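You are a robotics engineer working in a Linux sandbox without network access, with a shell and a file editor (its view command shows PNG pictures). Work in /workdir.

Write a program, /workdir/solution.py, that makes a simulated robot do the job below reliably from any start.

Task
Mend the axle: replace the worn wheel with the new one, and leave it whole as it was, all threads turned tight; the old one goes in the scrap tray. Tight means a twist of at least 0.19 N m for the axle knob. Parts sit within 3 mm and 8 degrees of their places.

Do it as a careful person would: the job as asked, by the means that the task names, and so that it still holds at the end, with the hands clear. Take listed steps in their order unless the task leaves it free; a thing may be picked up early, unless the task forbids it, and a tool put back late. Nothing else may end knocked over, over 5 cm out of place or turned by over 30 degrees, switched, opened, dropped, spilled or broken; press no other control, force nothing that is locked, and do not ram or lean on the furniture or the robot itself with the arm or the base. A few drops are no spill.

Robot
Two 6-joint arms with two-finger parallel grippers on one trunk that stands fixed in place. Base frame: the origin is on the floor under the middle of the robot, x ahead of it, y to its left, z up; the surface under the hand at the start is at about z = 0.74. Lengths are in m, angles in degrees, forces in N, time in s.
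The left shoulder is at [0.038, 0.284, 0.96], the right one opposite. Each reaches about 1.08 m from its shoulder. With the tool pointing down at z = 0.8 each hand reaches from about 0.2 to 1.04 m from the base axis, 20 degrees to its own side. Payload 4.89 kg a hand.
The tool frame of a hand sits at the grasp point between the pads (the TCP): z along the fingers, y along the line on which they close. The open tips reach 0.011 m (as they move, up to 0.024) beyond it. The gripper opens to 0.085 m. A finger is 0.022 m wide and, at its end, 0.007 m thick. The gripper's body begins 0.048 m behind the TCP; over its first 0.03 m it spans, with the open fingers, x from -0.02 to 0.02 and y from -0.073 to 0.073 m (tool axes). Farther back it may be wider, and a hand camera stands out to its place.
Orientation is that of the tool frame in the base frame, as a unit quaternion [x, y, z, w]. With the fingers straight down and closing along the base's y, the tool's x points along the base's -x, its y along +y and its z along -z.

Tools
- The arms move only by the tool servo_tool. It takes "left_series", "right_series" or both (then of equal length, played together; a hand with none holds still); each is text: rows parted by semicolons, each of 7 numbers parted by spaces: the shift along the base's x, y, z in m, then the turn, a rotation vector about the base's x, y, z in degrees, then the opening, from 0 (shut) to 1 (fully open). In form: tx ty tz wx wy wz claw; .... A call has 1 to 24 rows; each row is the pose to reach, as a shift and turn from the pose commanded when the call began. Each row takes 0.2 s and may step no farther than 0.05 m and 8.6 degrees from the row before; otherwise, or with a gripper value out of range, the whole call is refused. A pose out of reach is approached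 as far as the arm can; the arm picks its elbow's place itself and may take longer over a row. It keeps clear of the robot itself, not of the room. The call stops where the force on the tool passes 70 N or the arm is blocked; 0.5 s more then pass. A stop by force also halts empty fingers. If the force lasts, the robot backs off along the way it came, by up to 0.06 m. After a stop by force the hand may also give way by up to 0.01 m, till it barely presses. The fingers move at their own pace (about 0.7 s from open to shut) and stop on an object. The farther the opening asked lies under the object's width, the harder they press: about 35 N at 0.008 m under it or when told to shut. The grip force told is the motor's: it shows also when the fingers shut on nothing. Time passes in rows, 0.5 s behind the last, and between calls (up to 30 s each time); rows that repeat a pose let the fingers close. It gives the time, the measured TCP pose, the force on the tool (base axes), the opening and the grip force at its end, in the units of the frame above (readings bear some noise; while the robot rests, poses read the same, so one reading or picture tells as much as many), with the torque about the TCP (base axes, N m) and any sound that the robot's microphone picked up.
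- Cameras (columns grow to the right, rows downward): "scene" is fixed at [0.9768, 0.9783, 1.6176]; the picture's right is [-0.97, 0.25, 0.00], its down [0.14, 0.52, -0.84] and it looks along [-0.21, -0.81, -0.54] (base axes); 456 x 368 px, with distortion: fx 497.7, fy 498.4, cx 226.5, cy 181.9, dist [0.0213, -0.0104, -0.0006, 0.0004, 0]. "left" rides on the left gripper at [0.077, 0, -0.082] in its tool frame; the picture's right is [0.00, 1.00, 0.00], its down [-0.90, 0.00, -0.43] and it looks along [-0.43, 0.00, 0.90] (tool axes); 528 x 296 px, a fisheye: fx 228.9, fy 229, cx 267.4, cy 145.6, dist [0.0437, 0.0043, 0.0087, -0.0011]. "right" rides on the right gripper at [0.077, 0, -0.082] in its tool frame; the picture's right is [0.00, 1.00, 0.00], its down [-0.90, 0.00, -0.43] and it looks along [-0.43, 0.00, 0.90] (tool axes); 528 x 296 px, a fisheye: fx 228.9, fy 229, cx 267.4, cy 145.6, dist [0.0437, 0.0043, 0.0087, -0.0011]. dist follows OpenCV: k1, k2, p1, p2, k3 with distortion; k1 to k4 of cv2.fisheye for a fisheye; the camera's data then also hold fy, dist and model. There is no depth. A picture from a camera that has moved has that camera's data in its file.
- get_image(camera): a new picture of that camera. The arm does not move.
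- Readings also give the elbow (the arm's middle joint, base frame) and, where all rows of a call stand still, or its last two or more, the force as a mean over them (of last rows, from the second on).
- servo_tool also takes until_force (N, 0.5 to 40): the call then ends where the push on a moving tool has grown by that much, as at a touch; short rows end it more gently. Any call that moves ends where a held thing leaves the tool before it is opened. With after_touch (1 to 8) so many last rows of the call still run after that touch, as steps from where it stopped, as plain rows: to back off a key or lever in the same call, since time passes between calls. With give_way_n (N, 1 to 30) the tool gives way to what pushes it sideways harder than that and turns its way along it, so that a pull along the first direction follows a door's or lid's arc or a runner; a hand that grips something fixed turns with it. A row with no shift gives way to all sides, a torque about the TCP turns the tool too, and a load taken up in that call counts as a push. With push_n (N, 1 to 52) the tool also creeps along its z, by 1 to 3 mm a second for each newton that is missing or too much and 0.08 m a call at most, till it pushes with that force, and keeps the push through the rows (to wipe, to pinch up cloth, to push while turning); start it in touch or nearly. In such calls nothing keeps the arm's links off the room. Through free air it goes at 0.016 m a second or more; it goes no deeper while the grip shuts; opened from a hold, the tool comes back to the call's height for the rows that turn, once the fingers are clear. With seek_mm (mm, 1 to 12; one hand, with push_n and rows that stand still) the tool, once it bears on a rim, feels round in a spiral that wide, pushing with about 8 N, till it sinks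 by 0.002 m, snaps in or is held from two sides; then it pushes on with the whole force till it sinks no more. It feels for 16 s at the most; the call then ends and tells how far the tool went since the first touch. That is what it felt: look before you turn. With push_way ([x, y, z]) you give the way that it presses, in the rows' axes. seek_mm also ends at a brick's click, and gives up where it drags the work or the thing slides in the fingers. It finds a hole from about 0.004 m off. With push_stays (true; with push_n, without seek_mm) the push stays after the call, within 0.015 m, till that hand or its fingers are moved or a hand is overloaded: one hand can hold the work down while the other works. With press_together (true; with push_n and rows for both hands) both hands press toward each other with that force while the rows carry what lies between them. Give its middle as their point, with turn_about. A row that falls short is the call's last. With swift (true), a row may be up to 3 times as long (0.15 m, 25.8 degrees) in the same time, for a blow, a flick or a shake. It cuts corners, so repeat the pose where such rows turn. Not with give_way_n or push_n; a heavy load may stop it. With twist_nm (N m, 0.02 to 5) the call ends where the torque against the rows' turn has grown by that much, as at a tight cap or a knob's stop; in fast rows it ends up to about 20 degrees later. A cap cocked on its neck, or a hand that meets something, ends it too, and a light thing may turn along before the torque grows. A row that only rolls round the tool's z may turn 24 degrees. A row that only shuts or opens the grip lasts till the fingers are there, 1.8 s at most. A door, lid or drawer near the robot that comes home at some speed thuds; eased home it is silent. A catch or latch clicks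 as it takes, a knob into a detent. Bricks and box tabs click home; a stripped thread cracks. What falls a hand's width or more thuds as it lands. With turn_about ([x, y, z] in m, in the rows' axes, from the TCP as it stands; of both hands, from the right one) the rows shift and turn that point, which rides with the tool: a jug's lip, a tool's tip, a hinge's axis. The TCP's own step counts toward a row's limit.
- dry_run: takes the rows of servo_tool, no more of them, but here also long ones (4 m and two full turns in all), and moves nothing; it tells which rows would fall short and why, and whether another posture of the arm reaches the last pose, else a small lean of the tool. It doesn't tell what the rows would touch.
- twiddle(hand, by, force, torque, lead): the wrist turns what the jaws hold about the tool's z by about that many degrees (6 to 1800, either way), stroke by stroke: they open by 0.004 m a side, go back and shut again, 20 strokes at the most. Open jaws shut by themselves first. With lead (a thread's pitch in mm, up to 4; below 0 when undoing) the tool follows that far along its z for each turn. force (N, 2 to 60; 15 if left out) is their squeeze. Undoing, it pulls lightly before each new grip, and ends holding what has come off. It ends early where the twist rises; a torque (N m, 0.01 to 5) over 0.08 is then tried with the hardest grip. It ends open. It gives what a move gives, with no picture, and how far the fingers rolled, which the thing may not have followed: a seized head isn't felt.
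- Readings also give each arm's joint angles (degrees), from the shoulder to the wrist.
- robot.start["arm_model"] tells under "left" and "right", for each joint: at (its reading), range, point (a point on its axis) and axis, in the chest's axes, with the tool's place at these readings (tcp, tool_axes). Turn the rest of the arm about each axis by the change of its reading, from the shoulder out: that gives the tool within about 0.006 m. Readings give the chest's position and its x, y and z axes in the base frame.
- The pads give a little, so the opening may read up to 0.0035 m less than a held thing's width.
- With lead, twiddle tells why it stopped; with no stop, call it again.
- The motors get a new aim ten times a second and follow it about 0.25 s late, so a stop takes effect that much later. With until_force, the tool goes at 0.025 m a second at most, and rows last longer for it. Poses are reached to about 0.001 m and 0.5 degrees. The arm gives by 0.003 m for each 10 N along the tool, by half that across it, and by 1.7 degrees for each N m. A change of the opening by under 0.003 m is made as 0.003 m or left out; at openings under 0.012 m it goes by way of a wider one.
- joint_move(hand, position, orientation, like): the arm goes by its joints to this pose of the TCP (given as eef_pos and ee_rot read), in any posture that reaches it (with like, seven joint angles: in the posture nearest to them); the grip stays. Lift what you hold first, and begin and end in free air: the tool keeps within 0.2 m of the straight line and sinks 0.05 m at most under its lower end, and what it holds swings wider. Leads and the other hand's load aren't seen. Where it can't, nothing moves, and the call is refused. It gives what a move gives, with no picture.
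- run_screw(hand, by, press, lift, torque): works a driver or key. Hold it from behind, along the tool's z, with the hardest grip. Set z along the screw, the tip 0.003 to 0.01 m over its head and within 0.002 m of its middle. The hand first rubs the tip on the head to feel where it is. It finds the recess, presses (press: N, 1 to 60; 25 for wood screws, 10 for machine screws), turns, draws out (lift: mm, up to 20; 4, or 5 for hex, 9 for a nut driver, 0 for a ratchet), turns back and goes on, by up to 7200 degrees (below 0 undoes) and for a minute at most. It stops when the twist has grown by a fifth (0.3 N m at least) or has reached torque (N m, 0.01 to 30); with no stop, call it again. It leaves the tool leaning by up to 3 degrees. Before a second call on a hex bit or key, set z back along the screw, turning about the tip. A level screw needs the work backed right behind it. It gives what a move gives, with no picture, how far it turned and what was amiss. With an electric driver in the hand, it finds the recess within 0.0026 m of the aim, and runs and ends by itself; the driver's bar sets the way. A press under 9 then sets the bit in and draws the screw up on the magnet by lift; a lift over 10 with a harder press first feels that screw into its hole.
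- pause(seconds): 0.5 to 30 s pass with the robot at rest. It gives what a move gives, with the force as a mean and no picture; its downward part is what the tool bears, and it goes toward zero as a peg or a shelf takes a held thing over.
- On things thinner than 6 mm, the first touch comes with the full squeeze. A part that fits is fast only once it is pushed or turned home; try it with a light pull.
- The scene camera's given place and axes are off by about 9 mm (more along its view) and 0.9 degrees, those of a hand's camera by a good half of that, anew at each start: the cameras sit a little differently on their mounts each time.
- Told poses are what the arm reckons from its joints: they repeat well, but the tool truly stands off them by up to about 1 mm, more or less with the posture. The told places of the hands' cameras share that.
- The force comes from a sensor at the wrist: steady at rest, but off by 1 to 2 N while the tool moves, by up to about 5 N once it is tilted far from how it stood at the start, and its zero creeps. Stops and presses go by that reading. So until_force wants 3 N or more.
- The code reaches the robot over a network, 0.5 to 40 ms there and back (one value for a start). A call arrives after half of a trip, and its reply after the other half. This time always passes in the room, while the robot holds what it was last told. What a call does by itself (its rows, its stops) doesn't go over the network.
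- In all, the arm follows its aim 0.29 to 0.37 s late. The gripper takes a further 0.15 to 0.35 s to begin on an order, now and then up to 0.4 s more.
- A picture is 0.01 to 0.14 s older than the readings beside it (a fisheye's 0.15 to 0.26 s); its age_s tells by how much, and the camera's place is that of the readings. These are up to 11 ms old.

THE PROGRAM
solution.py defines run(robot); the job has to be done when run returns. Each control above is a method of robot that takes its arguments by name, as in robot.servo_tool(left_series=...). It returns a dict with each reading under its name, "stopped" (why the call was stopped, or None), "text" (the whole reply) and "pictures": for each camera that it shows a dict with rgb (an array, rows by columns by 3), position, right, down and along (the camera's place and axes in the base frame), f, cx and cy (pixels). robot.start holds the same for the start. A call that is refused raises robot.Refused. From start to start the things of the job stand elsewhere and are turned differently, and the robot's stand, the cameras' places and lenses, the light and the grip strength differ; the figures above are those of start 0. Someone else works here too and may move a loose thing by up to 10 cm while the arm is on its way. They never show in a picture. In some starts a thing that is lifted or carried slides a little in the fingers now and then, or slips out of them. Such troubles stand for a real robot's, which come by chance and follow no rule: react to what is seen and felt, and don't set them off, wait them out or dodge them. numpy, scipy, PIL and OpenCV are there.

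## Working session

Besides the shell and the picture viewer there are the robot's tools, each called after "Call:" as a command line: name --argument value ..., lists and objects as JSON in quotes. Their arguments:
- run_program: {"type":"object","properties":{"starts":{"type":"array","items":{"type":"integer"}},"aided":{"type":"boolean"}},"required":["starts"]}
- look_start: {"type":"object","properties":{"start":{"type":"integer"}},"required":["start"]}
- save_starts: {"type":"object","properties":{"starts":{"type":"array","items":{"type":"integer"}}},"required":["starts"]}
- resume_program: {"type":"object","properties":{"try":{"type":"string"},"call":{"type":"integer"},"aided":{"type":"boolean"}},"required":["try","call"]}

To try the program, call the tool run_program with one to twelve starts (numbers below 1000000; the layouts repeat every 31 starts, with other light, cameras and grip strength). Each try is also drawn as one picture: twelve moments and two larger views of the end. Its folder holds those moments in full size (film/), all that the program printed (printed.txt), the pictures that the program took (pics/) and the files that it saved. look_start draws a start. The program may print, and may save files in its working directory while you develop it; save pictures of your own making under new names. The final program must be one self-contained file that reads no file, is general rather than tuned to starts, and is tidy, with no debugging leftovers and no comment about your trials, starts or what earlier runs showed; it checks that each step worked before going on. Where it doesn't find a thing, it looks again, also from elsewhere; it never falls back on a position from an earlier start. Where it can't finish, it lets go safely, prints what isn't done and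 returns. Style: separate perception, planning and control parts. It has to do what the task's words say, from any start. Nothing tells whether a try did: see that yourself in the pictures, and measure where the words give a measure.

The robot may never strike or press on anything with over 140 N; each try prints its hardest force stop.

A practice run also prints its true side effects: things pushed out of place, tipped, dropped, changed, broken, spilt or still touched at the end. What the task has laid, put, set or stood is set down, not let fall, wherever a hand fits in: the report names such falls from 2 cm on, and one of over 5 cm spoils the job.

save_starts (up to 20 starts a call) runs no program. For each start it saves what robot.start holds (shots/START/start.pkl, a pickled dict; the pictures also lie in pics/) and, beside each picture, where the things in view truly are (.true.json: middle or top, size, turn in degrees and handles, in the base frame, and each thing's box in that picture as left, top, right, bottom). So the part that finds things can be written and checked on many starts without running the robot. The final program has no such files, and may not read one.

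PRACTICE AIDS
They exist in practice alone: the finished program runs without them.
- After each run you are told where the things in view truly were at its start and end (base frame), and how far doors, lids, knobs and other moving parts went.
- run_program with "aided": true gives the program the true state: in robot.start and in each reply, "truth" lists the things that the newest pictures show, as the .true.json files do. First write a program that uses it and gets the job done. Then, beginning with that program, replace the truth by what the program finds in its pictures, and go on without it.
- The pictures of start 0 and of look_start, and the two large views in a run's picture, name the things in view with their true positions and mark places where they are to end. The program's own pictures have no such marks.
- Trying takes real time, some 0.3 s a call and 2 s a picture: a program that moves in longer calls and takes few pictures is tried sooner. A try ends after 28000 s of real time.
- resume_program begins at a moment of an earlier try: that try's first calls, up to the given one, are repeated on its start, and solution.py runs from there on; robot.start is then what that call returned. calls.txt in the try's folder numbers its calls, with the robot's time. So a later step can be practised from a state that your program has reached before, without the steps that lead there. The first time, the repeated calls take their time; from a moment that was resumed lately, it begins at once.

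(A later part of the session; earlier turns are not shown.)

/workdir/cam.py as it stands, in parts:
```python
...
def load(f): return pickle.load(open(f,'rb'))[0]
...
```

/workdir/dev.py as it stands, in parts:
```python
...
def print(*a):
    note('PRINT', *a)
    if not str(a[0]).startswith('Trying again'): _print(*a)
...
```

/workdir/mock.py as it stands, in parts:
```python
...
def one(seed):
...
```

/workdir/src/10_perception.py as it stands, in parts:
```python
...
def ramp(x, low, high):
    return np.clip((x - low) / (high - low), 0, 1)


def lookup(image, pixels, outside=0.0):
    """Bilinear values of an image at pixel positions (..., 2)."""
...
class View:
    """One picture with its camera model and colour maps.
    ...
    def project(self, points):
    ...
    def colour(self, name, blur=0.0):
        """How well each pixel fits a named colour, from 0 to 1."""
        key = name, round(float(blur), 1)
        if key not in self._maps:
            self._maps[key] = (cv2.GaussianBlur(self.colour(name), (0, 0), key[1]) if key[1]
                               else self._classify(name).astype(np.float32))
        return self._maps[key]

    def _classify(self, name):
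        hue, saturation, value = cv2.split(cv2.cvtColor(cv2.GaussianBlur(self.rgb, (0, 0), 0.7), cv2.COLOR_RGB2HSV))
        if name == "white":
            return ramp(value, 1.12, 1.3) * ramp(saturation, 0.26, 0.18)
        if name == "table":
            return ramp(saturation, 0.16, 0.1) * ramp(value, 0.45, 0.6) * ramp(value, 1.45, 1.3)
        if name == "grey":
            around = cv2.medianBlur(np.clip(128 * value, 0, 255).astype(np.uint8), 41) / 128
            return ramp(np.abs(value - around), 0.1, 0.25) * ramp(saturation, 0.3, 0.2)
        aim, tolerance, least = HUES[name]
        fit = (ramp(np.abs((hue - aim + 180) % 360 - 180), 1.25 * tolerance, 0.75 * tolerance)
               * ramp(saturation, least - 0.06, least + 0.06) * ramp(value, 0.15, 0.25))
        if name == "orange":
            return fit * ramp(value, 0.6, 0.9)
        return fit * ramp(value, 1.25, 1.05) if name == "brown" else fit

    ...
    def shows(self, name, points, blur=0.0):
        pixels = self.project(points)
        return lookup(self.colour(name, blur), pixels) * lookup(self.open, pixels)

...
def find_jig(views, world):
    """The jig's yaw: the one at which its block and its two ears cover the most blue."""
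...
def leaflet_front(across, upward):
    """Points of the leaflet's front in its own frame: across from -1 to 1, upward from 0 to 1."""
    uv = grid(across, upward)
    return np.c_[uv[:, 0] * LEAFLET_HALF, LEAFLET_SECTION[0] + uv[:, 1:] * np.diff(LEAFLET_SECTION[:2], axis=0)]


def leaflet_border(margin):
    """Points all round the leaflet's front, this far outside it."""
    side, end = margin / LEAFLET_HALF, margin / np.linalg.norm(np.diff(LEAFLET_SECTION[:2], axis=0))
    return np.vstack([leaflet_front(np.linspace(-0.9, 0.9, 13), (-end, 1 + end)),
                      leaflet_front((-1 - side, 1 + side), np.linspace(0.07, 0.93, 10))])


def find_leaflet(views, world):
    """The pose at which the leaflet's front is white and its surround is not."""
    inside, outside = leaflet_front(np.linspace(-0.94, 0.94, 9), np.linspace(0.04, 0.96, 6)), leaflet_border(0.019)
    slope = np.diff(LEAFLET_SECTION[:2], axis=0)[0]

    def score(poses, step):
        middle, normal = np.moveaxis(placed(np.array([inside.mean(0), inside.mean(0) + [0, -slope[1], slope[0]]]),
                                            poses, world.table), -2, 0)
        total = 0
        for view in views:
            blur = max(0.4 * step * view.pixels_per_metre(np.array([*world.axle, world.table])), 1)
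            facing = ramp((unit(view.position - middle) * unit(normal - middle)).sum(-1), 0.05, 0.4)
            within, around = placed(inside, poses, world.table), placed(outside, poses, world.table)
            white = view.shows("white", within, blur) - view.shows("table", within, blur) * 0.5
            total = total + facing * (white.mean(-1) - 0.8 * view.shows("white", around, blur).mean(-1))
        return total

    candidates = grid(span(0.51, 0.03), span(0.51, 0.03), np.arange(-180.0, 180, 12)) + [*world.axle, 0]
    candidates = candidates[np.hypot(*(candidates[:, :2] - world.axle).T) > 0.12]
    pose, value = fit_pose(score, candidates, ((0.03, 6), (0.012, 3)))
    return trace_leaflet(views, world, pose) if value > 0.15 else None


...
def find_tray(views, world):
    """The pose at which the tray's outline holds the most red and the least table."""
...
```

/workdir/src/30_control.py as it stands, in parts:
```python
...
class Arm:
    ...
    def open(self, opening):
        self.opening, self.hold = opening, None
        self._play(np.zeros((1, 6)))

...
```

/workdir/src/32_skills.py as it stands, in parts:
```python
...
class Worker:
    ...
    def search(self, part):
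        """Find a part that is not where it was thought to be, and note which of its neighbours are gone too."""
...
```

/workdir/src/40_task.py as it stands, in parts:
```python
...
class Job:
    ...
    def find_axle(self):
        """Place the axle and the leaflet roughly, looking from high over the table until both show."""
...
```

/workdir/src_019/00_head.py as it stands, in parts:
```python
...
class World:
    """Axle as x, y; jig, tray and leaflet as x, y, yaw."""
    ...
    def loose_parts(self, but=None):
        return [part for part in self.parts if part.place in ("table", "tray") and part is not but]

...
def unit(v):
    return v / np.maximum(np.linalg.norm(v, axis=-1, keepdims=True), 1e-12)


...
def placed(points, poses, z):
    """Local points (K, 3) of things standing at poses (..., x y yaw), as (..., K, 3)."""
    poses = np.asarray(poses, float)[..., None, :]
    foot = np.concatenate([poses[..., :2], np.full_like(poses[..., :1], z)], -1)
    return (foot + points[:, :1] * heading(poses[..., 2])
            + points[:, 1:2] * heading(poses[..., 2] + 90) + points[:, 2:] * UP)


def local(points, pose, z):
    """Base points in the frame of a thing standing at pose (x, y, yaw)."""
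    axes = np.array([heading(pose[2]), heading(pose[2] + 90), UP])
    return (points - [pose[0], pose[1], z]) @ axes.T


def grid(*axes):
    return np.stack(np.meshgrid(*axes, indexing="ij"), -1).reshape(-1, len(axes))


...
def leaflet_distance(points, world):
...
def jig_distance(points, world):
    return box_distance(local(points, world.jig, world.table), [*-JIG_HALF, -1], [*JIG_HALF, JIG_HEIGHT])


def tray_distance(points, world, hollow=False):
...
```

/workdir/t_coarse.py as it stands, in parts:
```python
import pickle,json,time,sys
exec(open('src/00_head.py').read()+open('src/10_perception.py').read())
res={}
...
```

```bash
cd /workdir && export OMP_NUM_THREADS=1 OPENBLAS_NUM_THREADS=1; cat > m_why.py <<'EOF'
import sys, mock
from mock import *
for seed in map(int, sys.argv[1:]):
    mock.one(seed); w = mock.S.w
    for a in [a for a in mock.LOG if a[0] == 'SCATTER']:
        c = a[2]; print('   ', *a, 'leaf %.3f tray %.3f jig %.3f' % (leaflet_distance(c, w), tray_distance(c, w), jig_distance(c, w)), 'in leaf frame', local(c, w.leaflet, .74), 'in jig frame', local(c, w.jig, .74), 'others', sorted(round(float(np.linalg.norm(p.centre - c)), 3) for p in w.loose_parts())[:3])
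EOF
python3 m_why.py 1020 1270 1239 1283 | cut -c1-260; cat m0.txt m1.txt | grep -o "slip\|moved" | sort | uniq -c
```

```text
1020 FAIL 234 8s slip moved axle [ 0.85 -0.15] leaf [  0.698  -0.414 109.714] [ 0.197 -0.232] tray [ 0.897  0.143 53.555] wheel [ 0.942 -0.041] worn 0.072 {} short 0 Trying again: no arm has a way to move the wheel Stopped at putting the axle together: the whe
    SCATTER wheel [ 0.755 -0.118  0.766] [-0.989 -0.146  0.   ] leaf 0.079 tray 0.231 jig 0.060 in leaf frame [ 0.258 -0.154  0.026] in jig frame [-0.095  0.032  0.026] others [0.0, 0.116, 0.12]
    SCATTER wheel [ 1.032 -0.006  0.749] [0. 0. 1.] leaf 0.361 tray 0.144 jig 0.164 in leaf frame [ 0.271 -0.452  0.009] in jig frame [0.182 0.144 0.009] others [0.0, 0.189, 0.282]
1270 FAIL 238 7s slip axle [0.85 0.1 ] leaf [   1.024   -0.165 -108.717] [-0.195 -0.25 ] tray [ 0.667 -0.208 14.93 ] wheel [0.674 0.025] worn 0.072 {} short 0 Trying again: no arm has a way to move the wheel Stopped at putting the axle together: the wheel coul
    SCATTER wheel [0.921 0.098 0.766] [0.31  0.951 0.   ] leaf 0.089 tray 0.316 jig 0.036 in leaf frame [-0.217 -0.182  0.026] in jig frame [ 0.071 -0.002  0.026] others [0.0, 0.168, 0.204]
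1239 FAIL 253 9s slip axle [0.75 0.15] leaf [  0.976   0.024 -81.906] [-0.156 -0.206] tray [  0.56   -0.103 -40.583] wheel [0.579 0.165] worn 0.072 {} short 0 Trying again: no arm has a way to move the wheel Stopped at putting the axle together: the wheel coul
    SCATTER wheel [0.823 0.174 0.766] [-0.839  0.544  0.   ] leaf 0.042 tray 0.329 jig 0.038 in leaf frame [-0.17  -0.131  0.026] in jig frame [0.073 0.024 0.026] others [0.0, 0.146, 0.189]
1283 FAIL 322 11s slip slip axle [ 0.8  -0.15] leaf [  0.531  -0.476 108.11 ] [ 0.226 -0.357] tray [ 0.663  0.187 63.411] wheel [0.59  0.008] worn 0.072 {} short 0 Trying again: there is no room to grip the wheel Stopped at putting the axle together: the wheel
    SCATTER wheel [ 0.904 -0.317  0.766] [ 0.974 -0.227  0.   ] leaf 0.308 tray 0.479 jig 0.119 in leaf frame [ 0.035 -0.403  0.026] in jig frame [ 0.104 -0.167  0.026] others [0.106, 0.209, 0.27]
    SCATTER wheel [ 0.8   -0.302  0.749] [0. 0. 1.] leaf 0.213 tray 0.426 jig 0.082 in leaf frame [ 0.082 -0.309  0.009] in jig frame [-0.    -0.152  0.009] others [0.0, 0.103, 0.178]
    313 moved
     80 slip
```

```bash
cd /workdir && export OMP_NUM_THREADS=1 OPENBLAS_NUM_THREADS=1; python3 mock.py 1283 | grep -v "^unscrew\|^screw\|^slide\|^put\|^seated" | cut -c1-200 | sed -n 10,60p
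```

```text
STEP undoing the knob
STEP taking the axle apart
move knob right [ 0.8   -0.15   0.944  7.5    0.   ] 0.0 table [ 0.675 -0.175  0.74 ]
move wheel right [ 0.8   -0.15   0.913  7.5    0.   ] 0.0 table [ 0.675 -0.075  0.74 ]
move short spacer right [ 0.8   -0.15   0.902  7.5    0.   ] 0.0 table [ 0.7   -0.275  0.74 ]
move wheel right [ 0.794 -0.151  0.883  7.5   35.   ] 35.0 table [ 0.8  -0.3   0.74]
SCATTER wheel [ 0.904 -0.317  0.766] [ 0.974 -0.227  0.   ]
PRINT Trying again: the arm stopped on its way: left
felt False
stray [ 0.906 -0.319  0.766]
inspect wheel [ 0.906 -0.319  0.766] [ 0.904 -0.317  0.766] 0.8
move long spacer right [ 0.792 -0.151  0.858  7.5   35.   ] 35.0 table [ 0.775 -0.325  0.74 ]
STEP scrapping the worn wheel
move worn wheel right [ 0.794 -0.151  0.838  7.5   35.   ] 35.0 tray None
tray [ 0.662  0.188 65.378] [ 0.662  0.188 63.642]
STEP putting the axle together
move wheel right [ 0.584  0.008  0.765  0.    35.   ] 35.0 axle None
confirm wheel [0.59  0.008 0.749] [0. 0. 0.] 0.8
thread [0.001 0.003 0.   ] False
move long spacer right [  0.771  -0.318   0.768 -60.     35.   ] 35.0 axle None
confirm long spacer [ 0.775 -0.325  0.754] [-0.003  0.001  0.   ] 0.8
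thread [ 0.    -0.003  0.   ] False
move wheel right [  0.889  -0.314   0.777 -13.116  41.   ] -49.0 table [ 0.8  -0.3   0.74]
confirm wheel [ 0.904 -0.317  0.766] [0. 0. 0.] 0.8
move wheel right [ 0.8   -0.306  0.765 90.    35.   ] 35.0 axle None
confirm wheel [ 0.8   -0.3    0.749] [0.001 0.003 0.   ] 0.8
PRINT Trying again: there is no room to grip the wheel
stray [ 0.8   -0.301  0.749]
inspect wheel [ 0.8   -0.301  0.749] [ 0.8   -0.3    0.749] 0.8
move wheel right [  0.806  -0.315   0.763 -67.5   -55.   ] 35.0 table [ 0.8  -0.3   0.74]
confirm wheel [ 0.8   -0.3    0.749] [0. 0. 0.] 0.8
move wheel right [  0.788  -0.291   0.777 -37.5    41.   ] -49.0 table [ 0.8  -0.3   0.74]
confirm wheel [ 0.8   -0.3    0.766] [-0.001  0.003 -0.   ] 0.8
move wheel right [ 0.8   -0.306  0.765 90.    35.   ] 35.0 axle None
confirm wheel [ 0.8   -0.3    0.749] [0.001 0.003 0.   ] 0.8
PRINT Trying again: there is no room to grip the wheel
stray [ 0.796 -0.308  0.749]
inspect wheel [ 0.796 -0.308  0.749] [ 0.8   -0.3    0.749] 0.8
move wheel right [  0.806  -0.315   0.763 -67.5   -55.   ] 35.0 table [ 0.8  -0.3   0.74]
confirm wheel [ 0.8   -0.3    0.749] [0. 0. 0.] 0.8
move wheel right [  0.788  -0.291   0.777 -37.5    41.   ] -49.0 table [ 0.8  -0.3   0.74]
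confirm wheel [ 0.8   -0.3    0.766] [ 0.001  0.002 -0.   ] 0.8
move wheel right [ 0.8   -0.306  0.765 90.    35.   ] 35.0 axle None
confirm wheel [ 0.8   -0.3    0.749] [0.001 0.002 0.   ] 0.8
PRINT Trying again: there is no room to grip the wheel
stray [ 0.806 -0.303  0.749]
inspect wheel [ 0.806 -0.303  0.749] [ 0.8   -0.3    0.749] 0.8
move wheel right [  0.806  -0.315   0.763 -67.5   -55.   ] 35.0 table [ 0.8  -0.3   0.74]
confirm wheel [ 0.8   -0.3    0.749] [0. 0. 0.] 0.8
move wheel right [  0.788  -0.291   0.777 -37.5    41.   ] -49.0 table [ 0.8  -0.3   0.74]
confirm wheel [ 0.8   -0.3    0.766] [-0.002  0.004 -0.   ] 0.8
```

Call:
save_starts --starts '[500,501,502,503,504,505,506,507,508,509,510,511,512,513,514,515,516,517,518,519]'

```text
shots/500: start.pkl, pics/000_scene.true.json, pics/000_right.true.json, pics/000_left.true.json
shots/501: start.pkl, pics/000_scene.true.json, pics/000_right.true.json, pics/000_left.true.json
shots/502: start.pkl, pics/000_scene.true.json, pics/000_right.true.json, pics/000_left.true.json
shots/503: start.pkl, pics/000_scene.true.json, pics/000_right.true.json, pics/000_left.true.json
shots/504: start.pkl, pics/000_scene.true.json, pics/000_right.true.json, pics/000_left.true.json
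shots/505: start.pkl, pics/000_scene.true.json, pics/000_right.true.json, pics/000_left.true.json
shots/506: start.pkl, pics/000_scene.true.json, pics/000_right.true.json, pics/000_left.true.json
shots/507: start.pkl, pics/000_scene.true.json, pics/000_right.true.json, pics/000_left.true.json
shots/508: start.pkl, pics/000_scene.true.json, pics/000_right.true.json, pics/000_left.true.json
shots/509: start.pkl, pics/000_scene.true.json, pics/000_right.true.json, pics/000_left.true.json
shots/510: start.pkl, pics/000_scene.true.json, pics/000_right.true.json, pics/000_left.true.json
shots/511: start.pkl, pics/000_scene.true.json, pics/000_right.true.json, pics/000_left.true.json
shots/512: start.pkl, pics/000_scene.true.json, pics/000_right.true.json, pics/000_left.true.json
shots/513: start.pkl, pics/000_scene.true.json, pics/000_right.true.json, pics/000_left.true.json
shots/514: start.pkl, pics/000_scene.true.json, pics/000_right.true.json, pics/000_left.true.json
shots/515: start.pkl, pics/000_scene.true.json, pics/000_right.true.json, pics/000_left.true.json
shots/516: start.pkl, pics/000_scene.true.json, pics/000_right.true.json, pics/000_left.true.json
shots/517: start.pkl, pics/000_scene.true.json, pics/000_right.true.json, pics/000_left.true.json
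shots/518: start.pkl, pics/000_scene.true.json, pics/000_right.true.json, pics/000_left.true.json
shots/519: start.pkl, pics/000_scene.true.json, pics/000_right.true.json, pics/000_left.true.json
```

Call:
save_starts --starts '[520,521,522,523,524,525,526,527,528,529,530,531,532,533,534,535,536,537,538,539]'

```text
shots/520: start.pkl, pics/000_scene.true.json, pics/000_right.true.json, pics/000_left.true.json
shots/521: start.pkl, pics/000_scene.true.json, pics/000_right.true.json, pics/000_left.true.json
shots/522: start.pkl, pics/000_scene.true.json, pics/000_right.true.json, pics/000_left.true.json
shots/523: start.pkl, pics/000_scene.true.json, pics/000_right.true.json, pics/000_left.true.json
shots/524: start.pkl, pics/000_scene.true.json, pics/000_right.true.json, pics/000_left.true.json
shots/525: start.pkl, pics/000_scene.true.json, pics/000_right.true.json, pics/000_left.true.json
shots/526: start.pkl, pics/000_scene.true.json, pics/000_right.true.json, pics/000_left.true.json
shots/527: start.pkl, pics/000_scene.true.json, pics/000_right.true.json, pics/000_left.true.json
shots/528: start.pkl, pics/000_scene.true.json, pics/000_right.true.json, pics/000_left.true.json
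shots/529: start.pkl, pics/000_scene.true.json, pics/000_right.true.json, pics/000_left.true.json
shots/530: start.pkl, pics/000_scene.true.json, pics/000_right.true.json, pics/000_left.true.json
shots/531: start.pkl, pics/000_scene.true.json, pics/000_right.true.json, pics/000_left.true.json
shots/532: start.pkl, pics/000_scene.true.json, pics/000_right.true.json, pics/000_left.true.json
shots/533: start.pkl, pics/000_scene.true.json, pics/000_right.true.json, pics/000_left.true.json
shots/534: start.pkl, pics/000_scene.true.json, pics/000_right.true.json, pics/000_left.true.json
shots/535: start.pkl, pics/000_scene.true.json, pics/000_right.true.json, pics/000_left.true.json
shots/536: start.pkl, pics/000_scene.true.json, pics/000_right.true.json, pics/000_left.true.json
shots/537: start.pkl, pics/000_scene.true.json, pics/000_right.true.json, pics/000_left.true.json
shots/538: start.pkl, pics/000_scene.true.json, pics/000_right.true.json, pics/000_left.true.json
shots/539: start.pkl, pics/000_scene.true.json, pics/000_right.true.json, pics/000_left.true.json
```

Call:
save_starts --starts '[540,541,542,543,544,545,546,547,548,549,550,551,552,553,554,555,556,557,558,559]'

```text
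shots/540: start.pkl, pics/000_scene.true.json, pics/000_right.true.json, pics/000_left.true.json
shots/541: start.pkl, pics/000_scene.true.json, pics/000_right.true.json, pics/000_left.true.json
shots/542: start.pkl, pics/000_scene.true.json, pics/000_right.true.json, pics/000_left.true.json
shots/543: start.pkl, pics/000_scene.true.json, pics/000_right.true.json, pics/000_left.true.json
shots/544: start.pkl, pics/000_scene.true.json, pics/000_right.true.json, pics/000_left.true.json
shots/545: start.pkl, pics/000_scene.true.json, pics/000_right.true.json, pics/000_left.true.json
shots/546: start.pkl, pics/000_scene.true.json, pics/000_right.true.json, pics/000_left.true.json
shots/547: start.pkl, pics/000_scene.true.json, pics/000_right.true.json, pics/000_left.true.json
shots/548: start.pkl, pics/000_scene.true.json, pics/000_right.true.json, pics/000_left.true.json
shots/549: start.pkl, pics/000_scene.true.json, pics/000_right.true.json, pics/000_left.true.json
shots/550: start.pkl, pics/000_scene.true.json, pics/000_right.true.json, pics/000_left.true.json
shots/551: start.pkl, pics/000_scene.true.json, pics/000_right.true.json, pics/000_left.true.json
shots/552: start.pkl, pics/000_scene.true.json, pics/000_right.true.json, pics/000_left.true.json
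shots/553: start.pkl, pics/000_scene.true.json, pics/000_right.true.json, pics/000_left.true.json
shots/554: start.pkl, pics/000_scene.true.json, pics/000_right.true.json, pics/000_left.true.json
shots/555: start.pkl, pics/000_scene.true.json, pics/000_right.true.json, pics/000_left.true.json
shots/556: start.pkl, pics/000_scene.true.json, pics/000_right.true.json, pics/000_left.true.json
shots/557: start.pkl, pics/000_scene.true.json, pics/000_right.true.json, pics/000_left.true.json
shots/558: start.pkl, pics/000_scene.true.json, pics/000_right.true.json, pics/000_left.true.json
shots/559: start.pkl, pics/000_scene.true.json, pics/000_right.true.json, pics/000_left.true.json
```

Call:
save_starts --starts '[560,561,562,563,564,565,566,567,568,569,570,571,572,573,574,575,576,577,578,579]'

```text
shots/560: start.pkl, pics/000_scene.true.json, pics/000_right.true.json, pics/000_left.true.json
shots/561: start.pkl, pics/000_scene.true.json, pics/000_right.true.json, pics/000_left.true.json
shots/562: start.pkl, pics/000_scene.true.json, pics/000_right.true.json, pics/000_left.true.json
shots/563: start.pkl, pics/000_scene.true.json, pics/000_right.true.json, pics/000_left.true.json
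shots/564: start.pkl, pics/000_scene.true.json, pics/000_right.true.json, pics/000_left.true.json
shots/565: start.pkl, pics/000_scene.true.json, pics/000_right.true.json, pics/000_left.true.json
shots/566: start.pkl, pics/000_scene.true.json, pics/000_right.true.json, pics/000_left.true.json
shots/567: start.pkl, pics/000_scene.true.json, pics/000_right.true.json, pics/000_left.true.json
shots/568: start.pkl, pics/000_scene.true.json, pics/000_right.true.json, pics/000_left.true.json
shots/569: start.pkl, pics/000_scene.true.json, pics/000_right.true.json, pics/000_left.true.json
shots/570: start.pkl, pics/000_scene.true.json, pics/000_right.true.json, pics/000_left.true.json
shots/571: start.pkl, pics/000_scene.true.json, pics/000_right.true.json, pics/000_left.true.json
shots/572: start.pkl, pics/000_scene.true.json, pics/000_right.true.json, pics/000_left.true.json
shots/573: start.pkl, pics/000_scene.true.json, pics/000_right.true.json, pics/000_left.true.json
shots/574: start.pkl, pics/000_scene.true.json, pics/000_right.true.json, pics/000_left.true.json
shots/575: start.pkl, pics/000_scene.true.json, pics/000_right.true.json, pics/000_left.true.json
shots/576: start.pkl, pics/000_scene.true.json, pics/000_right.true.json, pics/000_left.true.json
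shots/577: start.pkl, pics/000_scene.true.json, pics/000_right.true.json, pics/000_left.true.json
shots/578: start.pkl, pics/000_scene.true.json, pics/000_right.true.json, pics/000_left.true.json
shots/579: start.pkl, pics/000_scene.true.json, pics/000_right.true.json, pics/000_left.true.json
```

Call:
save_starts --starts '[580,581,582,583,584,585,586,587,588,589,590,591,592,593,594,595,596,597,598,599]'

```text
shots/580: start.pkl, pics/000_scene.true.json, pics/000_right.true.json, pics/000_left.true.json
shots/581: start.pkl, pics/000_scene.true.json, pics/000_right.true.json, pics/000_left.true.json
shots/582: start.pkl, pics/000_scene.true.json, pics/000_right.true.json, pics/000_left.true.json
shots/583: start.pkl, pics/000_scene.true.json, pics/000_right.true.json, pics/000_left.true.json
shots/584: start.pkl, pics/000_scene.true.json, pics/000_right.true.json, pics/000_left.true.json
shots/585: start.pkl, pics/000_scene.true.json, pics/000_right.true.json, pics/000_left.true.json
shots/586: start.pkl, pics/000_scene.true.json, pics/000_right.true.json, pics/000_left.true.json
shots/587: start.pkl, pics/000_scene.true.json, pics/000_right.true.json, pics/000_left.true.json
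shots/588: start.pkl, pics/000_scene.true.json, pics/000_right.true.json, pics/000_left.true.json
shots/589: start.pkl, pics/000_scene.true.json, pics/000_right.true.json, pics/000_left.true.json
shots/590: start.pkl, pics/000_scene.true.json, pics/000_right.true.json, pics/000_left.true.json
shots/591: start.pkl, pics/000_scene.true.json, pics/000_right.true.json, pics/000_left.true.json
shots/592: start.pkl, pics/000_scene.true.json, pics/000_right.true.json, pics/000_left.true.json
shots/593: start.pkl, pics/000_scene.true.json, pics/000_right.true.json, pics/000_left.true.json
shots/594: start.pkl, pics/000_scene.true.json, pics/000_right.true.json, pics/000_left.true.json
shots/595: start.pkl, pics/000_scene.true.json, pics/000_right.true.json, pics/000_left.true.json
shots/596: start.pkl, pics/000_scene.true.json, pics/000_right.true.json, pics/000_left.true.json
shots/597: start.pkl, pics/000_scene.true.json, pics/000_right.true.json, pics/000_left.true.json
shots/598: start.pkl, pics/000_scene.true.json, pics/000_right.true.json, pics/000_left.true.json
shots/599: start.pkl, pics/000_scene.true.json, pics/000_right.true.json, pics/000_left.true.json
```

```bash
cd /workdir && cat > t_first.py <<'EOF'
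import pickle,glob,time,sys,json
exec(''.join(open(f).read() for f in sorted(glob.glob('src/[01]*.py'))))
np.set_printoptions(precision=3,suppress=True,linewidth=200)
Ls=pickle.load(open('layouts.pkl','rb'))
rows=[]
for i in range(*map(int,sys.argv[1:])):
    s=pickle.load(open(f'shots/{i}/start.pkl','rb')); l=dict(Ls[i%31]); views=[View(p) for p in s['pictures'].values()]
    for f in glob.glob(f'shots/{i}/pics/*.true.json'):
        for t in json.load(open(f))['things']:
            if t['name']=='axle leaflet': l['leaflet']=[*t['centre'][:2],t['yaw']]
    w=World(); w.axle=find_axle(views,.74)
    if w.axle is None: print(i,'NO AXLE'); continue
    w.leaflet=find_leaflet(views,w); w.jig=find_jig(views,w); w.tray=find_tray(views,w)
    ea=np.linalg.norm(w.axle-l['axle'])
    corners=leaflet_front((-1,1),(0,1))
    el=9 if w.leaflet is None else np.linalg.norm(placed(corners,w.leaflet,0)-placed(corners,l['leaflet'],0),axis=1).max()
    et=9 if w.tray is None else np.linalg.norm(w.tray[:2]-l['tray'][:2])
    print(i,i%31,'%.3f %.3f %.3f'%(ea,el,et), *([w.leaflet,np.array(l['leaflet'])] if el>.04 else []),flush=True)
EOF
export OMP_NUM_THREADS=1 OPENBLAS_NUM_THREADS=1; (timeout 570 python3 t_first.py 500 600 2 > m0.txt 2>&1 &  timeout 570 python3 t_first.py 501 600 2 > m1.txt 2>&1; wait); cat m0.txt m1.txt | wc -l;  cat m0.txt m1.txt | sort -k3 -n -r | head -5; echo; cat m0.txt m1.txt | sort -k4 -n -r | head -14; echo; cat m0.txt m1.txt | sort -k5 -n -r | head -5; grep NO m0.txt m1.txt
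```

```text
100
543 16 0.038 0.006 0.003
504 8 0.028 0.011 0.002
598 9 0.025 0.040 0.004 [  1.176   0.121 -86.5  ] [  1.2     0.108 -90.   ]
597 8 0.025 0.010 0.012
568 10 0.025 0.175 0.013 [  1.007   0.134 -94.   ] [  1.077   0.175 -69.   ]

593 4 0.005 1.158 0.007 [ 0.355  0.104 90.   ] [  1.271   0.128 -69.   ]
505 9 0.005 1.096 0.004 [ 0.353  0.    90.   ] [  1.2     0.108 -90.   ]
569 11 0.005 0.216 0.008 [   1.188    0.075 -104.5  ] [  1.07    0.177 -88.   ]
565 7 0.010 0.190 0.007 [  0.878   0.286 -81.   ] [  0.955   0.159 -67.   ]
568 10 0.025 0.175 0.013 [  1.007   0.134 -94.   ] [  1.077   0.175 -69.   ]
599 10 0.005 0.167 0.007 [  1.025   0.122 -94.5  ] [  1.077   0.175 -69.   ]
537 10 0.010 0.161 0.008 [  1.014   0.14  -92.5  ] [  1.077   0.175 -69.   ]
506 10 0.016 0.161 0.004 [  1.021   0.133 -93.5  ] [  1.077   0.175 -69.   ]
531 4 0.018 0.130 0.003 [  1.207   0.128 -85.5  ] [  1.271   0.128 -69.   ]
500 4 0.015 0.124 0.013 [  1.218   0.101 -86.   ] [  1.271   0.128 -69.   ]
534 7 0.015 0.118 0.004 [  0.891   0.154 -80.5  ] [  0.955   0.159 -67.   ]
503 7 0.010 0.115 0.005 [  0.896   0.148 -81.   ] [  0.955   0.159 -67.   ]
562 4 0.011 0.112 0.007 [  1.216   0.101 -82.5  ] [  1.271   0.128 -69.   ]
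596 7 0.016 0.092 0.004 [  0.903   0.153 -77.   ] [  0.955   0.159 -67.   ]

568 10 0.025 0.175 0.013 [  1.007   0.134 -94.   ] [  1.077   0.175 -69.   ]
538 11 0.005 0.067 0.013 [  1.096   0.189 -97.5  ] [  1.07    0.177 -88.   ]
500 4 0.015 0.124 0.013 [  1.218   0.101 -86.   ] [  1.271   0.128 -69.   ]
597 8 0.025 0.010 0.012
576 18 0.011 0.041 0.012 [ 0.492 -0.199 84.5  ] [ 0.521 -0.187 87.   ]
```

```bash
cd /workdir && cat > t_first2.py <<'EOF'
import pickle,glob,time,sys,json
exec(''.join(open(f).read() for f in sorted(glob.glob('src/[01]*.py'))))
np.set_printoptions(precision=3,suppress=True,linewidth=200)
Ls=pickle.load(open('layouts.pkl','rb'))
_fit=fit_pose; vals=[]
def fit_pose(*a):
    r=_fit(*a); vals.append(r[1]); return r
for i in range(*map(int,sys.argv[1:])):
    s=pickle.load(open(f'shots/{i}/start.pkl','rb')); l=dict(Ls[i%31]); views=[View(p) for p in s['pictures'].values()]
    w=World(); w.axle=find_axle(views,.74); vals.clear()
    w.leaflet=find_leaflet(views,w)
    corners=leaflet_front((-1,1),(0,1))
    el=9 if w.leaflet is None else np.linalg.norm(placed(corners,w.leaflet,0)-placed(corners,l['leaflet'],0),axis=1).max()
    print(i,i%31,'%.3f'%el,*['%.2f'%v for v in vals],flush=True)
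EOF
export OMP_NUM_THREADS=1 OPENBLAS_NUM_THREADS=1; (timeout 570 python3 t_first2.py 500 600 2 > m0.txt 2>&1 &  timeout 570 python3 t_first2.py 501 600 2 > m1.txt 2>&1; wait); cat m0.txt m1.txt | sort -k3 -n -r | awk '{printf "%s/%s e%s w%s t%s | ", $1,$2,$3,$4,$5; if (NR%4==0) print ""}'; python3 -c "
import cv2,numpy as np
ims=[np.hstack([cv2.resize(cv2.imread(f'shots/{i}/pics/000_scene.png'),(367,296))]+[cv2.imread(f'shots/{i}/pics/000_{c}.png') for c in ('left','right')]) for i in (593,569,568)]
cv2.imwrite('v/a.png',np.vstack(ims))"
```

```text
593/4 e1.158 w0.53 t0.44 | 505/9 e1.096 w0.53 t0.47 | 569/11 e0.216 w0.68 t0.59 | 565/7 e0.190 w1.20 t1.21 | 
568/10 e0.175 w0.84 t1.08 | 599/10 e0.167 w1.17 t1.26 | 537/10 e0.161 w0.75 t1.04 | 506/10 e0.161 w0.89 t1.14 | 
531/4 e0.130 w0.82 t1.06 | 500/4 e0.124 w0.65 t1.19 | 534/7 e0.118 w1.46 t1.35 | 503/7 e0.115 w0.91 t1.19 | 
562/4 e0.112 w0.62 t0.80 | 596/7 e0.092 w1.04 t1.36 | 561/3 e0.088 w0.74 t0.99 | 592/3 e0.082 w1.13 t1.32 | 
585/27 e0.082 w1.05 t1.34 | 523/27 e0.077 w1.21 t1.40 | 530/3 e0.075 w0.89 t0.93 | 554/27 e0.073 w1.37 t1.52 | 
538/11 e0.067 w0.75 t0.96 | 575/17 e0.048 w0.76 t0.92 | 580/22 e0.046 w0.63 t1.04 | 548/21 e0.044 w0.89 t0.97 | 
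582/24 e0.043 w1.20 t1.22 | 540/13 e0.042 w1.14 t1.11 | 586/28 e0.041 w0.87 t0.96 | 576/18 e0.041 w0.93 t0.93 | 
598/9 e0.040 w0.75 t0.97 | 571/13 e0.040 w0.98 t1.25 | 539/12 e0.034 w1.06 t1.26 | 536/9 e0.033 w0.61 t0.96 | 
507/11 e0.032 w0.97 t1.15 | 509/13 e0.031 w0.91 t1.25 | 590/1 e0.030 w0.57 t0.95 | 567/9 e0.028 w1.07 t1.27 | 
528/1 e0.028 w0.80 t1.24 | 521/25 e0.027 w1.17 t1.37 | 520/24 e0.025 w1.51 t1.87 | 508/12 e0.025 w0.90 t0.98 | 
583/25 e0.022 w0.82 t1.33 | 578/20 e0.022 w1.01 t1.20 | 570/12 e0.022 w1.01 t1.12 | 551/24 e0.022 w1.29 t1.70 | 
542/15 e0.022 w0.87 t0.99 | 510/14 e0.022 w0.99 t1.35 | 564/6 e0.021 w0.73 t0.90 | 519/23 e0.021 w0.67 t1.06 | 
559/1 e0.020 w1.06 t1.28 | 515/19 e0.019 w1.16 t1.34 | 517/21 e0.018 w0.56 t0.86 | 552/25 e0.017 w0.81 t1.20 | 
522/26 e0.017 w0.98 t1.18 | 588/30 e0.016 w1.43 t1.67 | 579/21 e0.016 w0.93 t1.07 | 557/30 e0.016 w1.21 t1.45 | 
549/22 e0.016 w0.50 t0.79 | 547/20 e0.016 w0.94 t1.05 | 502/6 e0.016 w1.07 t1.31 | 535/8 e0.015 w0.70 t1.36 | 
524/28 e0.015 w0.76 t1.32 | 516/20 e0.015 w0.88 t1.35 | 595/6 e0.014 w1.07 t1.46 | 573/15 e0.014 w1.29 t1.40 | 
589/0 e0.013 w0.98 t1.22 | 558/0 e0.013 w1.05 t1.47 | 584/26 e0.012 w1.10 t1.31 | 560/2 e0.012 w0.51 t1.24 | 
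544/17 e0.012 w1.04 t1.30 | 533/6 e0.012 w0.99 t1.19 | 529/2 e0.012 w0.46 t1.15 | 566/8 e0.011 w0.45 t1.15 | 
563/5 e0.011 w1.21 t1.64 | 512/16 e0.011 w0.81 t1.21 | 504/8 e0.011 w0.82 t1.09 | 597/8 e0.010 w0.81 t1.19 | 
526/30 e0.010 w1.33 t1.60 | 594/5 e0.009 w1.25 t1.41 | 591/2 e0.009 w0.48 t0.80 | 581/23 e0.009 w0.65 t1.17 | 
577/19 e0.009 w1.05 t1.63 | 553/26 e0.009 w1.12 t1.71 | 541/14 e0.009 w1.22 t1.46 | 513/17 e0.009 w0.72 t1.01 | 
501/5 e0.008 w1.04 t1.59 | 550/23 e0.007 w0.87 t1.43 | 572/14 e0.006 w1.01 t1.14 | 555/28 e0.006 w1.05 t1.58 | 
545/18 e0.006 w1.42 t1.70 | 543/16 e0.006 w0.99 t1.31 | 532/5 e0.006 w0.96 t1.34 | 546/19 e0.005 w1.02 t1.32 | 
518/22 e0.005 w0.80 t1.11 | 511/15 e0.005 w0.70 t0.97 | 587/29 e0.004 w0.50 t1.01 | 574/16 e0.004 w1.00 t1.13 | 
525/29 e0.004 w0.47 t0.75 | 514/18 e0.004 w1.03 t1.85 | 556/29 e0.003 w0.65 t1.14 | 527/0 e0.003 w1.34 t1.55 | 
```

View /workdir/v/a.png

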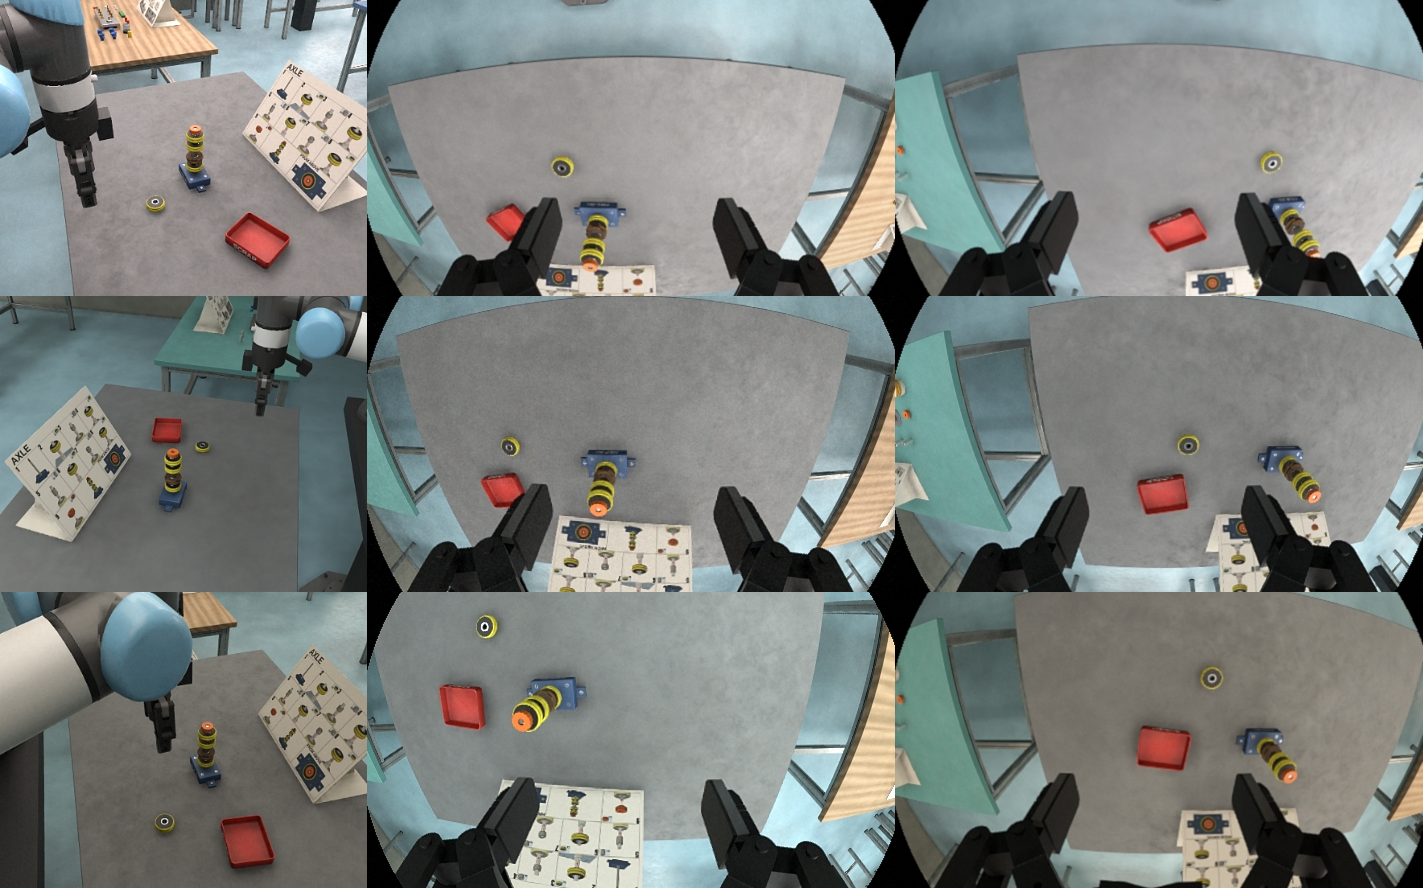

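```bash
cd /workdir && cat > t_truth.py <<'EOF'
import pickle,glob,json,re,numpy as np
Ls=pickle.load(open('layouts.pkl','rb')); T={}
for f in glob.glob('shots/*/pics/*.true.json'):
    for t in json.load(open(f))['things']:
        if t['name']=='axle leaflet': T[int(f.split('/')[1])%31]=[*t['centre'][:2],t['yaw']]
for f in sorted(glob.glob('runs/01[6-9]*/log.pkl')):
    k=int(re.search(r'start(\d+)',f).group(1))%31
    if k in T: continue
    for _,_,r in pickle.load(open(f,'rb')):
        for t in r.get('truth',[]):
            if t['name']=='axle leaflet' and k not in T: T[k]=[*t['centre'][:2],t['yaw']]
print(sorted(set(range(31))-set(T)))
for k in T:
    if np.abs(np.array(Ls[k]['leaflet'])-T[k]).max()>1.5: print(k,np.round(Ls[k]['leaflet'],3),T[k])
    Ls[k]['leaflet']=T[k]
pickle.dump(Ls,open('layouts.pkl','wb'))
EOF
python3 t_truth.py; cat > t_col.py <<'EOF'
import pickle,glob,time,sys,json
exec(''.join(open(f).read() for f in sorted(glob.glob('src/[01]*.py'))))
np.set_printoptions(precision=3,suppress=True,linewidth=200)
Ls=pickle.load(open('layouts.pkl','rb')); A=[];B=[]
for i in list(range(31))+list(range(500,600)):
    s=pickle.load(open(f'shots/{i}/start.pkl','rb')); l=Ls[i%31]
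    for name,p in s['pictures'].items():
        v=View(p); pts=placed(leaflet_front(np.linspace(-.85,.85,40),np.linspace(.1,.9,25)),l['leaflet'],.74)
        n=placed(np.array([[0,0,0],[0,-.265,.153]]),l['leaflet'],0); 
        if unit(v.position-pts.mean(0))@unit(n[1]-n[0])<.3: continue
        px=v.project(pts); ok=lookup(v.open,px)>.9
        rgb=cv2.GaussianBlur(v.rgb,(0,0),.7); c=np.stack([lookup(rgb[...,k],px[ok]) for k in range(3)],-1); c=c[c.max(1)>.6]
        if len(c)<150: continue
        A.append([np.percentile(c.max(1),60),np.median((c[:,0]-c[:,2])/c.max(1)),i,name=='scene'])
        t=grid(np.linspace(.4,.95,40),np.linspace(-.4,.4,40),[.74]); px=v.project(t); c=np.stack([lookup(rgb[...,k],px) for k in range(3)],-1); c=c[lookup(v.colour('table'),px)>.9]
        B.append([*np.percentile(c.max(1),[50,90]),*np.percentile((c[:,0]-c[:,2])/c.max(1),[10,50,90])])
A=np.array(A);B=np.array(B)
print(len(A)); print(np.percentile(A[:,:2],[0,2,10,50,90,100],axis=0).T); print(np.percentile(B,[0,2,10,50,90,98,100],axis=0).T)
print(A[A[:,0].argsort()[:8]]); print(A[A[:,1].argsort()[:8]])
EOF
python3 t_col.py
```

```text
[]
3 [  1.14   0.16 -81.  ] [1.107, 0.165, -94.0]
4 [  1.271   0.128 -69.   ] [1.208, 0.109, -86.0]
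7 [  0.955   0.159 -67.   ] [0.894, 0.146, -82.0]
10 [  1.077   0.175 -69.   ] [1.01, 0.144, -93.0]
11 [  1.07    0.177 -88.   ] [1.064, 0.185, -95.0]
21 [  1.195   0.242 -86.   ] [1.204, 0.242, -88.0]
25 [  1.074   0.155 -91.   ] [1.071, 0.168, -89.0]
311
[[ 1.311  1.439  1.526  1.688  1.817  1.969]
 [-0.069 -0.009  0.041  0.082  0.096  0.11 ]]
[[ 0.886  0.93   0.959  0.995  1.006  1.012  1.019]
 [ 0.983  1.033  1.052  1.086  1.128  1.158  1.196]
 [-0.041 -0.02  -0.015 -0.008 -0.003  0.005  0.013]
 [-0.01  -0.007 -0.003  0.001  0.006  0.013  0.02 ]
 [ 0.003  0.006  0.008  0.012  0.018  0.025  0.039]]
[[  1.311  -0.      6.      0.   ]
 [  1.371  -0.004 506.      0.   ]
 [  1.385   0.092 598.      0.   ]
 [  1.405   0.012 595.      0.   ]
 [  1.411  -0.006 507.      0.   ]
 [  1.431  -0.032 533.      0.   ]
 [  1.439   0.017  27.      0.   ]
 [  1.441   0.038 562.      0.   ]]
[[  1.551  -0.069  24.      0.   ]
 [  1.469  -0.062 547.      0.   ]
 [  1.485  -0.042 530.      0.   ]
 [  1.431  -0.032 533.      0.   ]
 [  1.664  -0.025 554.      0.   ]
 [  1.638  -0.013 547.      0.   ]
 [  1.597  -0.009 533.      0.   ]
 [  1.411  -0.006 507.      0.   ]]
```

```bash
cd /workdir && cat > t_white.py <<'EOF'
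import pickle,glob,time,sys,json
exec(''.join(open(f).read() for f in sorted(glob.glob('src/[01]*.py'))))
np.set_printoptions(precision=3,suppress=True,linewidth=200)
Ls=pickle.load(open('layouts.pkl','rb')); rows=[]
for i in map(int,sys.argv[1:]):
    s=pickle.load(open(f'shots/{i}/start.pkl','rb')); l=Ls[i%31]; views=[View(p) for p in s['pictures'].values()]
    w=World(); w.axle=find_axle(views,.74); est=find_leaflet(views,w); ims=[]
    for v,p in zip(views,s['pictures'].values()):
        im=p['rgb'][:,:,::-1].astype(float); m=v.colour('white')[...,None]; im=(im*(1-.6*m)+.6*m*np.array([255,0,255])).astype(np.uint8).copy()
        for pose,col in ((l['leaflet'],(0,255,0)),(est,(0,0,255))):
            for q in v.project(placed(leaflet_border(0),pose,.74)): cv2.circle(im,tuple(np.round(q).astype(int)),2,col,-1)
        ims.append(cv2.resize(im,(int(im.shape[1]*250/im.shape[0]),250)))
    rows.append(np.hstack(ims))
cv2.imwrite('v/a.png',np.vstack(rows))
EOF
python3 t_white.py 593 505 569 565
```

```text
(no output)
```

View /workdir/v/a.png

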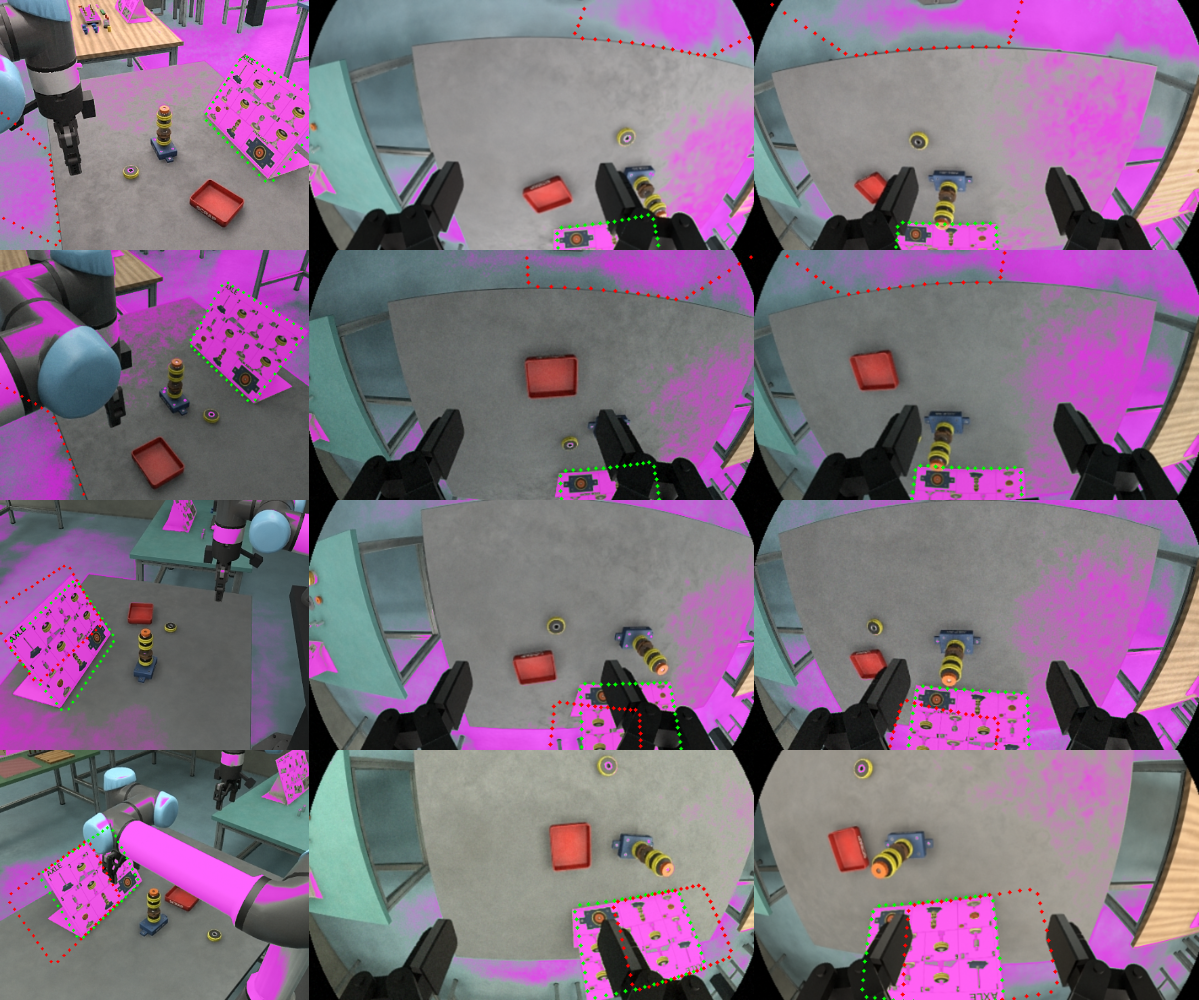

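```bash
cd /workdir && python3 - <<'EOF'
def sub(path, old, new):
    s = open(path).read()
    assert s.count(old) == 1, (path, old, s.count(old))
    open(path, "w").write(s.replace(old, new))
sub("src/10_perception.py",
'''        hue, saturation, value = cv2.split(cv2.cvtColor(cv2.GaussianBlur(self.rgb, (0, 0), 0.7), cv2.COLOR_RGB2HSV))
        if name == "white":
            return ramp(value, 1.12, 1.3) * ramp(saturation, 0.26, 0.18)
''',
'''        rgb = cv2.GaussianBlur(self.rgb, (0, 0), 0.7)
        hue, saturation, value = cv2.split(cv2.cvtColor(rgb, cv2.COLOR_RGB2HSV))
        if name == "paper":
            warmth = (rgb[..., 0] - rgb[..., 2]) / np.maximum(value, 0.1)
            return ramp(value, 1.15, 1.4) * ramp(saturation, 0.26, 0.18) * ramp(warmth, -0.05, 0.05)
''')
sub("src/10_perception.py",
'''            white = view.shows("white", within, blur) - view.shows("table", within, blur) * 0.5
            total = total + facing * (white.mean(-1) - 0.8 * view.shows("white", around, blur).mean(-1))
''',
'''            paper = view.shows("paper", within, blur) - view.shows("table", within, blur) * 0.5
            total = total + facing * (paper.mean(-1) - 0.8 * view.shows("paper", around, blur).mean(-1))
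''')
sub("src/10_perception.py", "the leaflet's front is white and its surround is not", "the leaflet's front shows as paper and its surround does not")
EOF
sed -i 's/for i in range(\*map(int,sys.argv\[1:\])):/for i in (list(range(31))+list(range(500,600)))[int(sys.argv[1])::2]:/' t_first2.py; sed -i "s/colour('white')/colour('paper')/" t_white.py
export OMP_NUM_THREADS=1 OPENBLAS_NUM_THREADS=1; (timeout 570 python3 t_first2.py 0 > m0.txt 2>&1 &  timeout 570 python3 t_first2.py 1 > m1.txt 2>&1; wait); cat m0.txt m1.txt | sort -k3 -n -r | head -24 | awk '{printf "%s/%s e%s w%s t%s | ", $1,$2,$3,$4,$5; if (NR%4==0) print ""}'; cat m0.txt m1.txt | sort -k4 -n | head -4;  cat m0.txt m1.txt | sort -k5 -n | head -4
```

```text
593/4 e0.097 w0.66 t0.68 | 580/22 e0.046 w0.68 t1.04 | 575/17 e0.043 w0.91 t0.92 | 538/11 e0.042 w1.05 t0.96 | 
586/28 e0.041 w0.96 t0.96 | 576/18 e0.041 w0.93 t0.93 | 530/3 e0.038 w0.60 t0.93 | 598/9 e0.037 w0.88 t0.97 | 
569/11 e0.037 w0.98 t1.07 | 13/13 e0.037 w1.05 t1.01 | 548/21 e0.035 w0.99 t0.97 | 536/9 e0.035 w0.76 t0.96 | 
29/29 e0.033 w0.94 t1.20 | 599/10 e0.031 w1.24 t1.26 | 567/9 e0.031 w0.94 t1.27 | 596/7 e0.030 w1.36 t1.36 | 
590/1 e0.030 w0.75 t0.95 | 539/12 e0.030 w1.15 t1.26 | 528/1 e0.028 w0.92 t1.24 | 510/14 e0.028 w1.18 t1.35 | 
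11/11 e0.028 w1.01 t1.08 | 10/10 e0.028 w0.90 t1.17 | 12/12 e0.027 w1.02 t1.23 | 9/9 e0.022 w0.65 t1.01 | 
560 2 0.012 0.52 1.24
566 8 0.011 0.52 1.15
591 2 0.009 0.58 0.80
549 22 0.016 0.59 0.79
593 4 0.097 0.66 0.68
525 29 0.004 0.60 0.75
549 22 0.016 0.59 0.79
591 2 0.009 0.58 0.80
```

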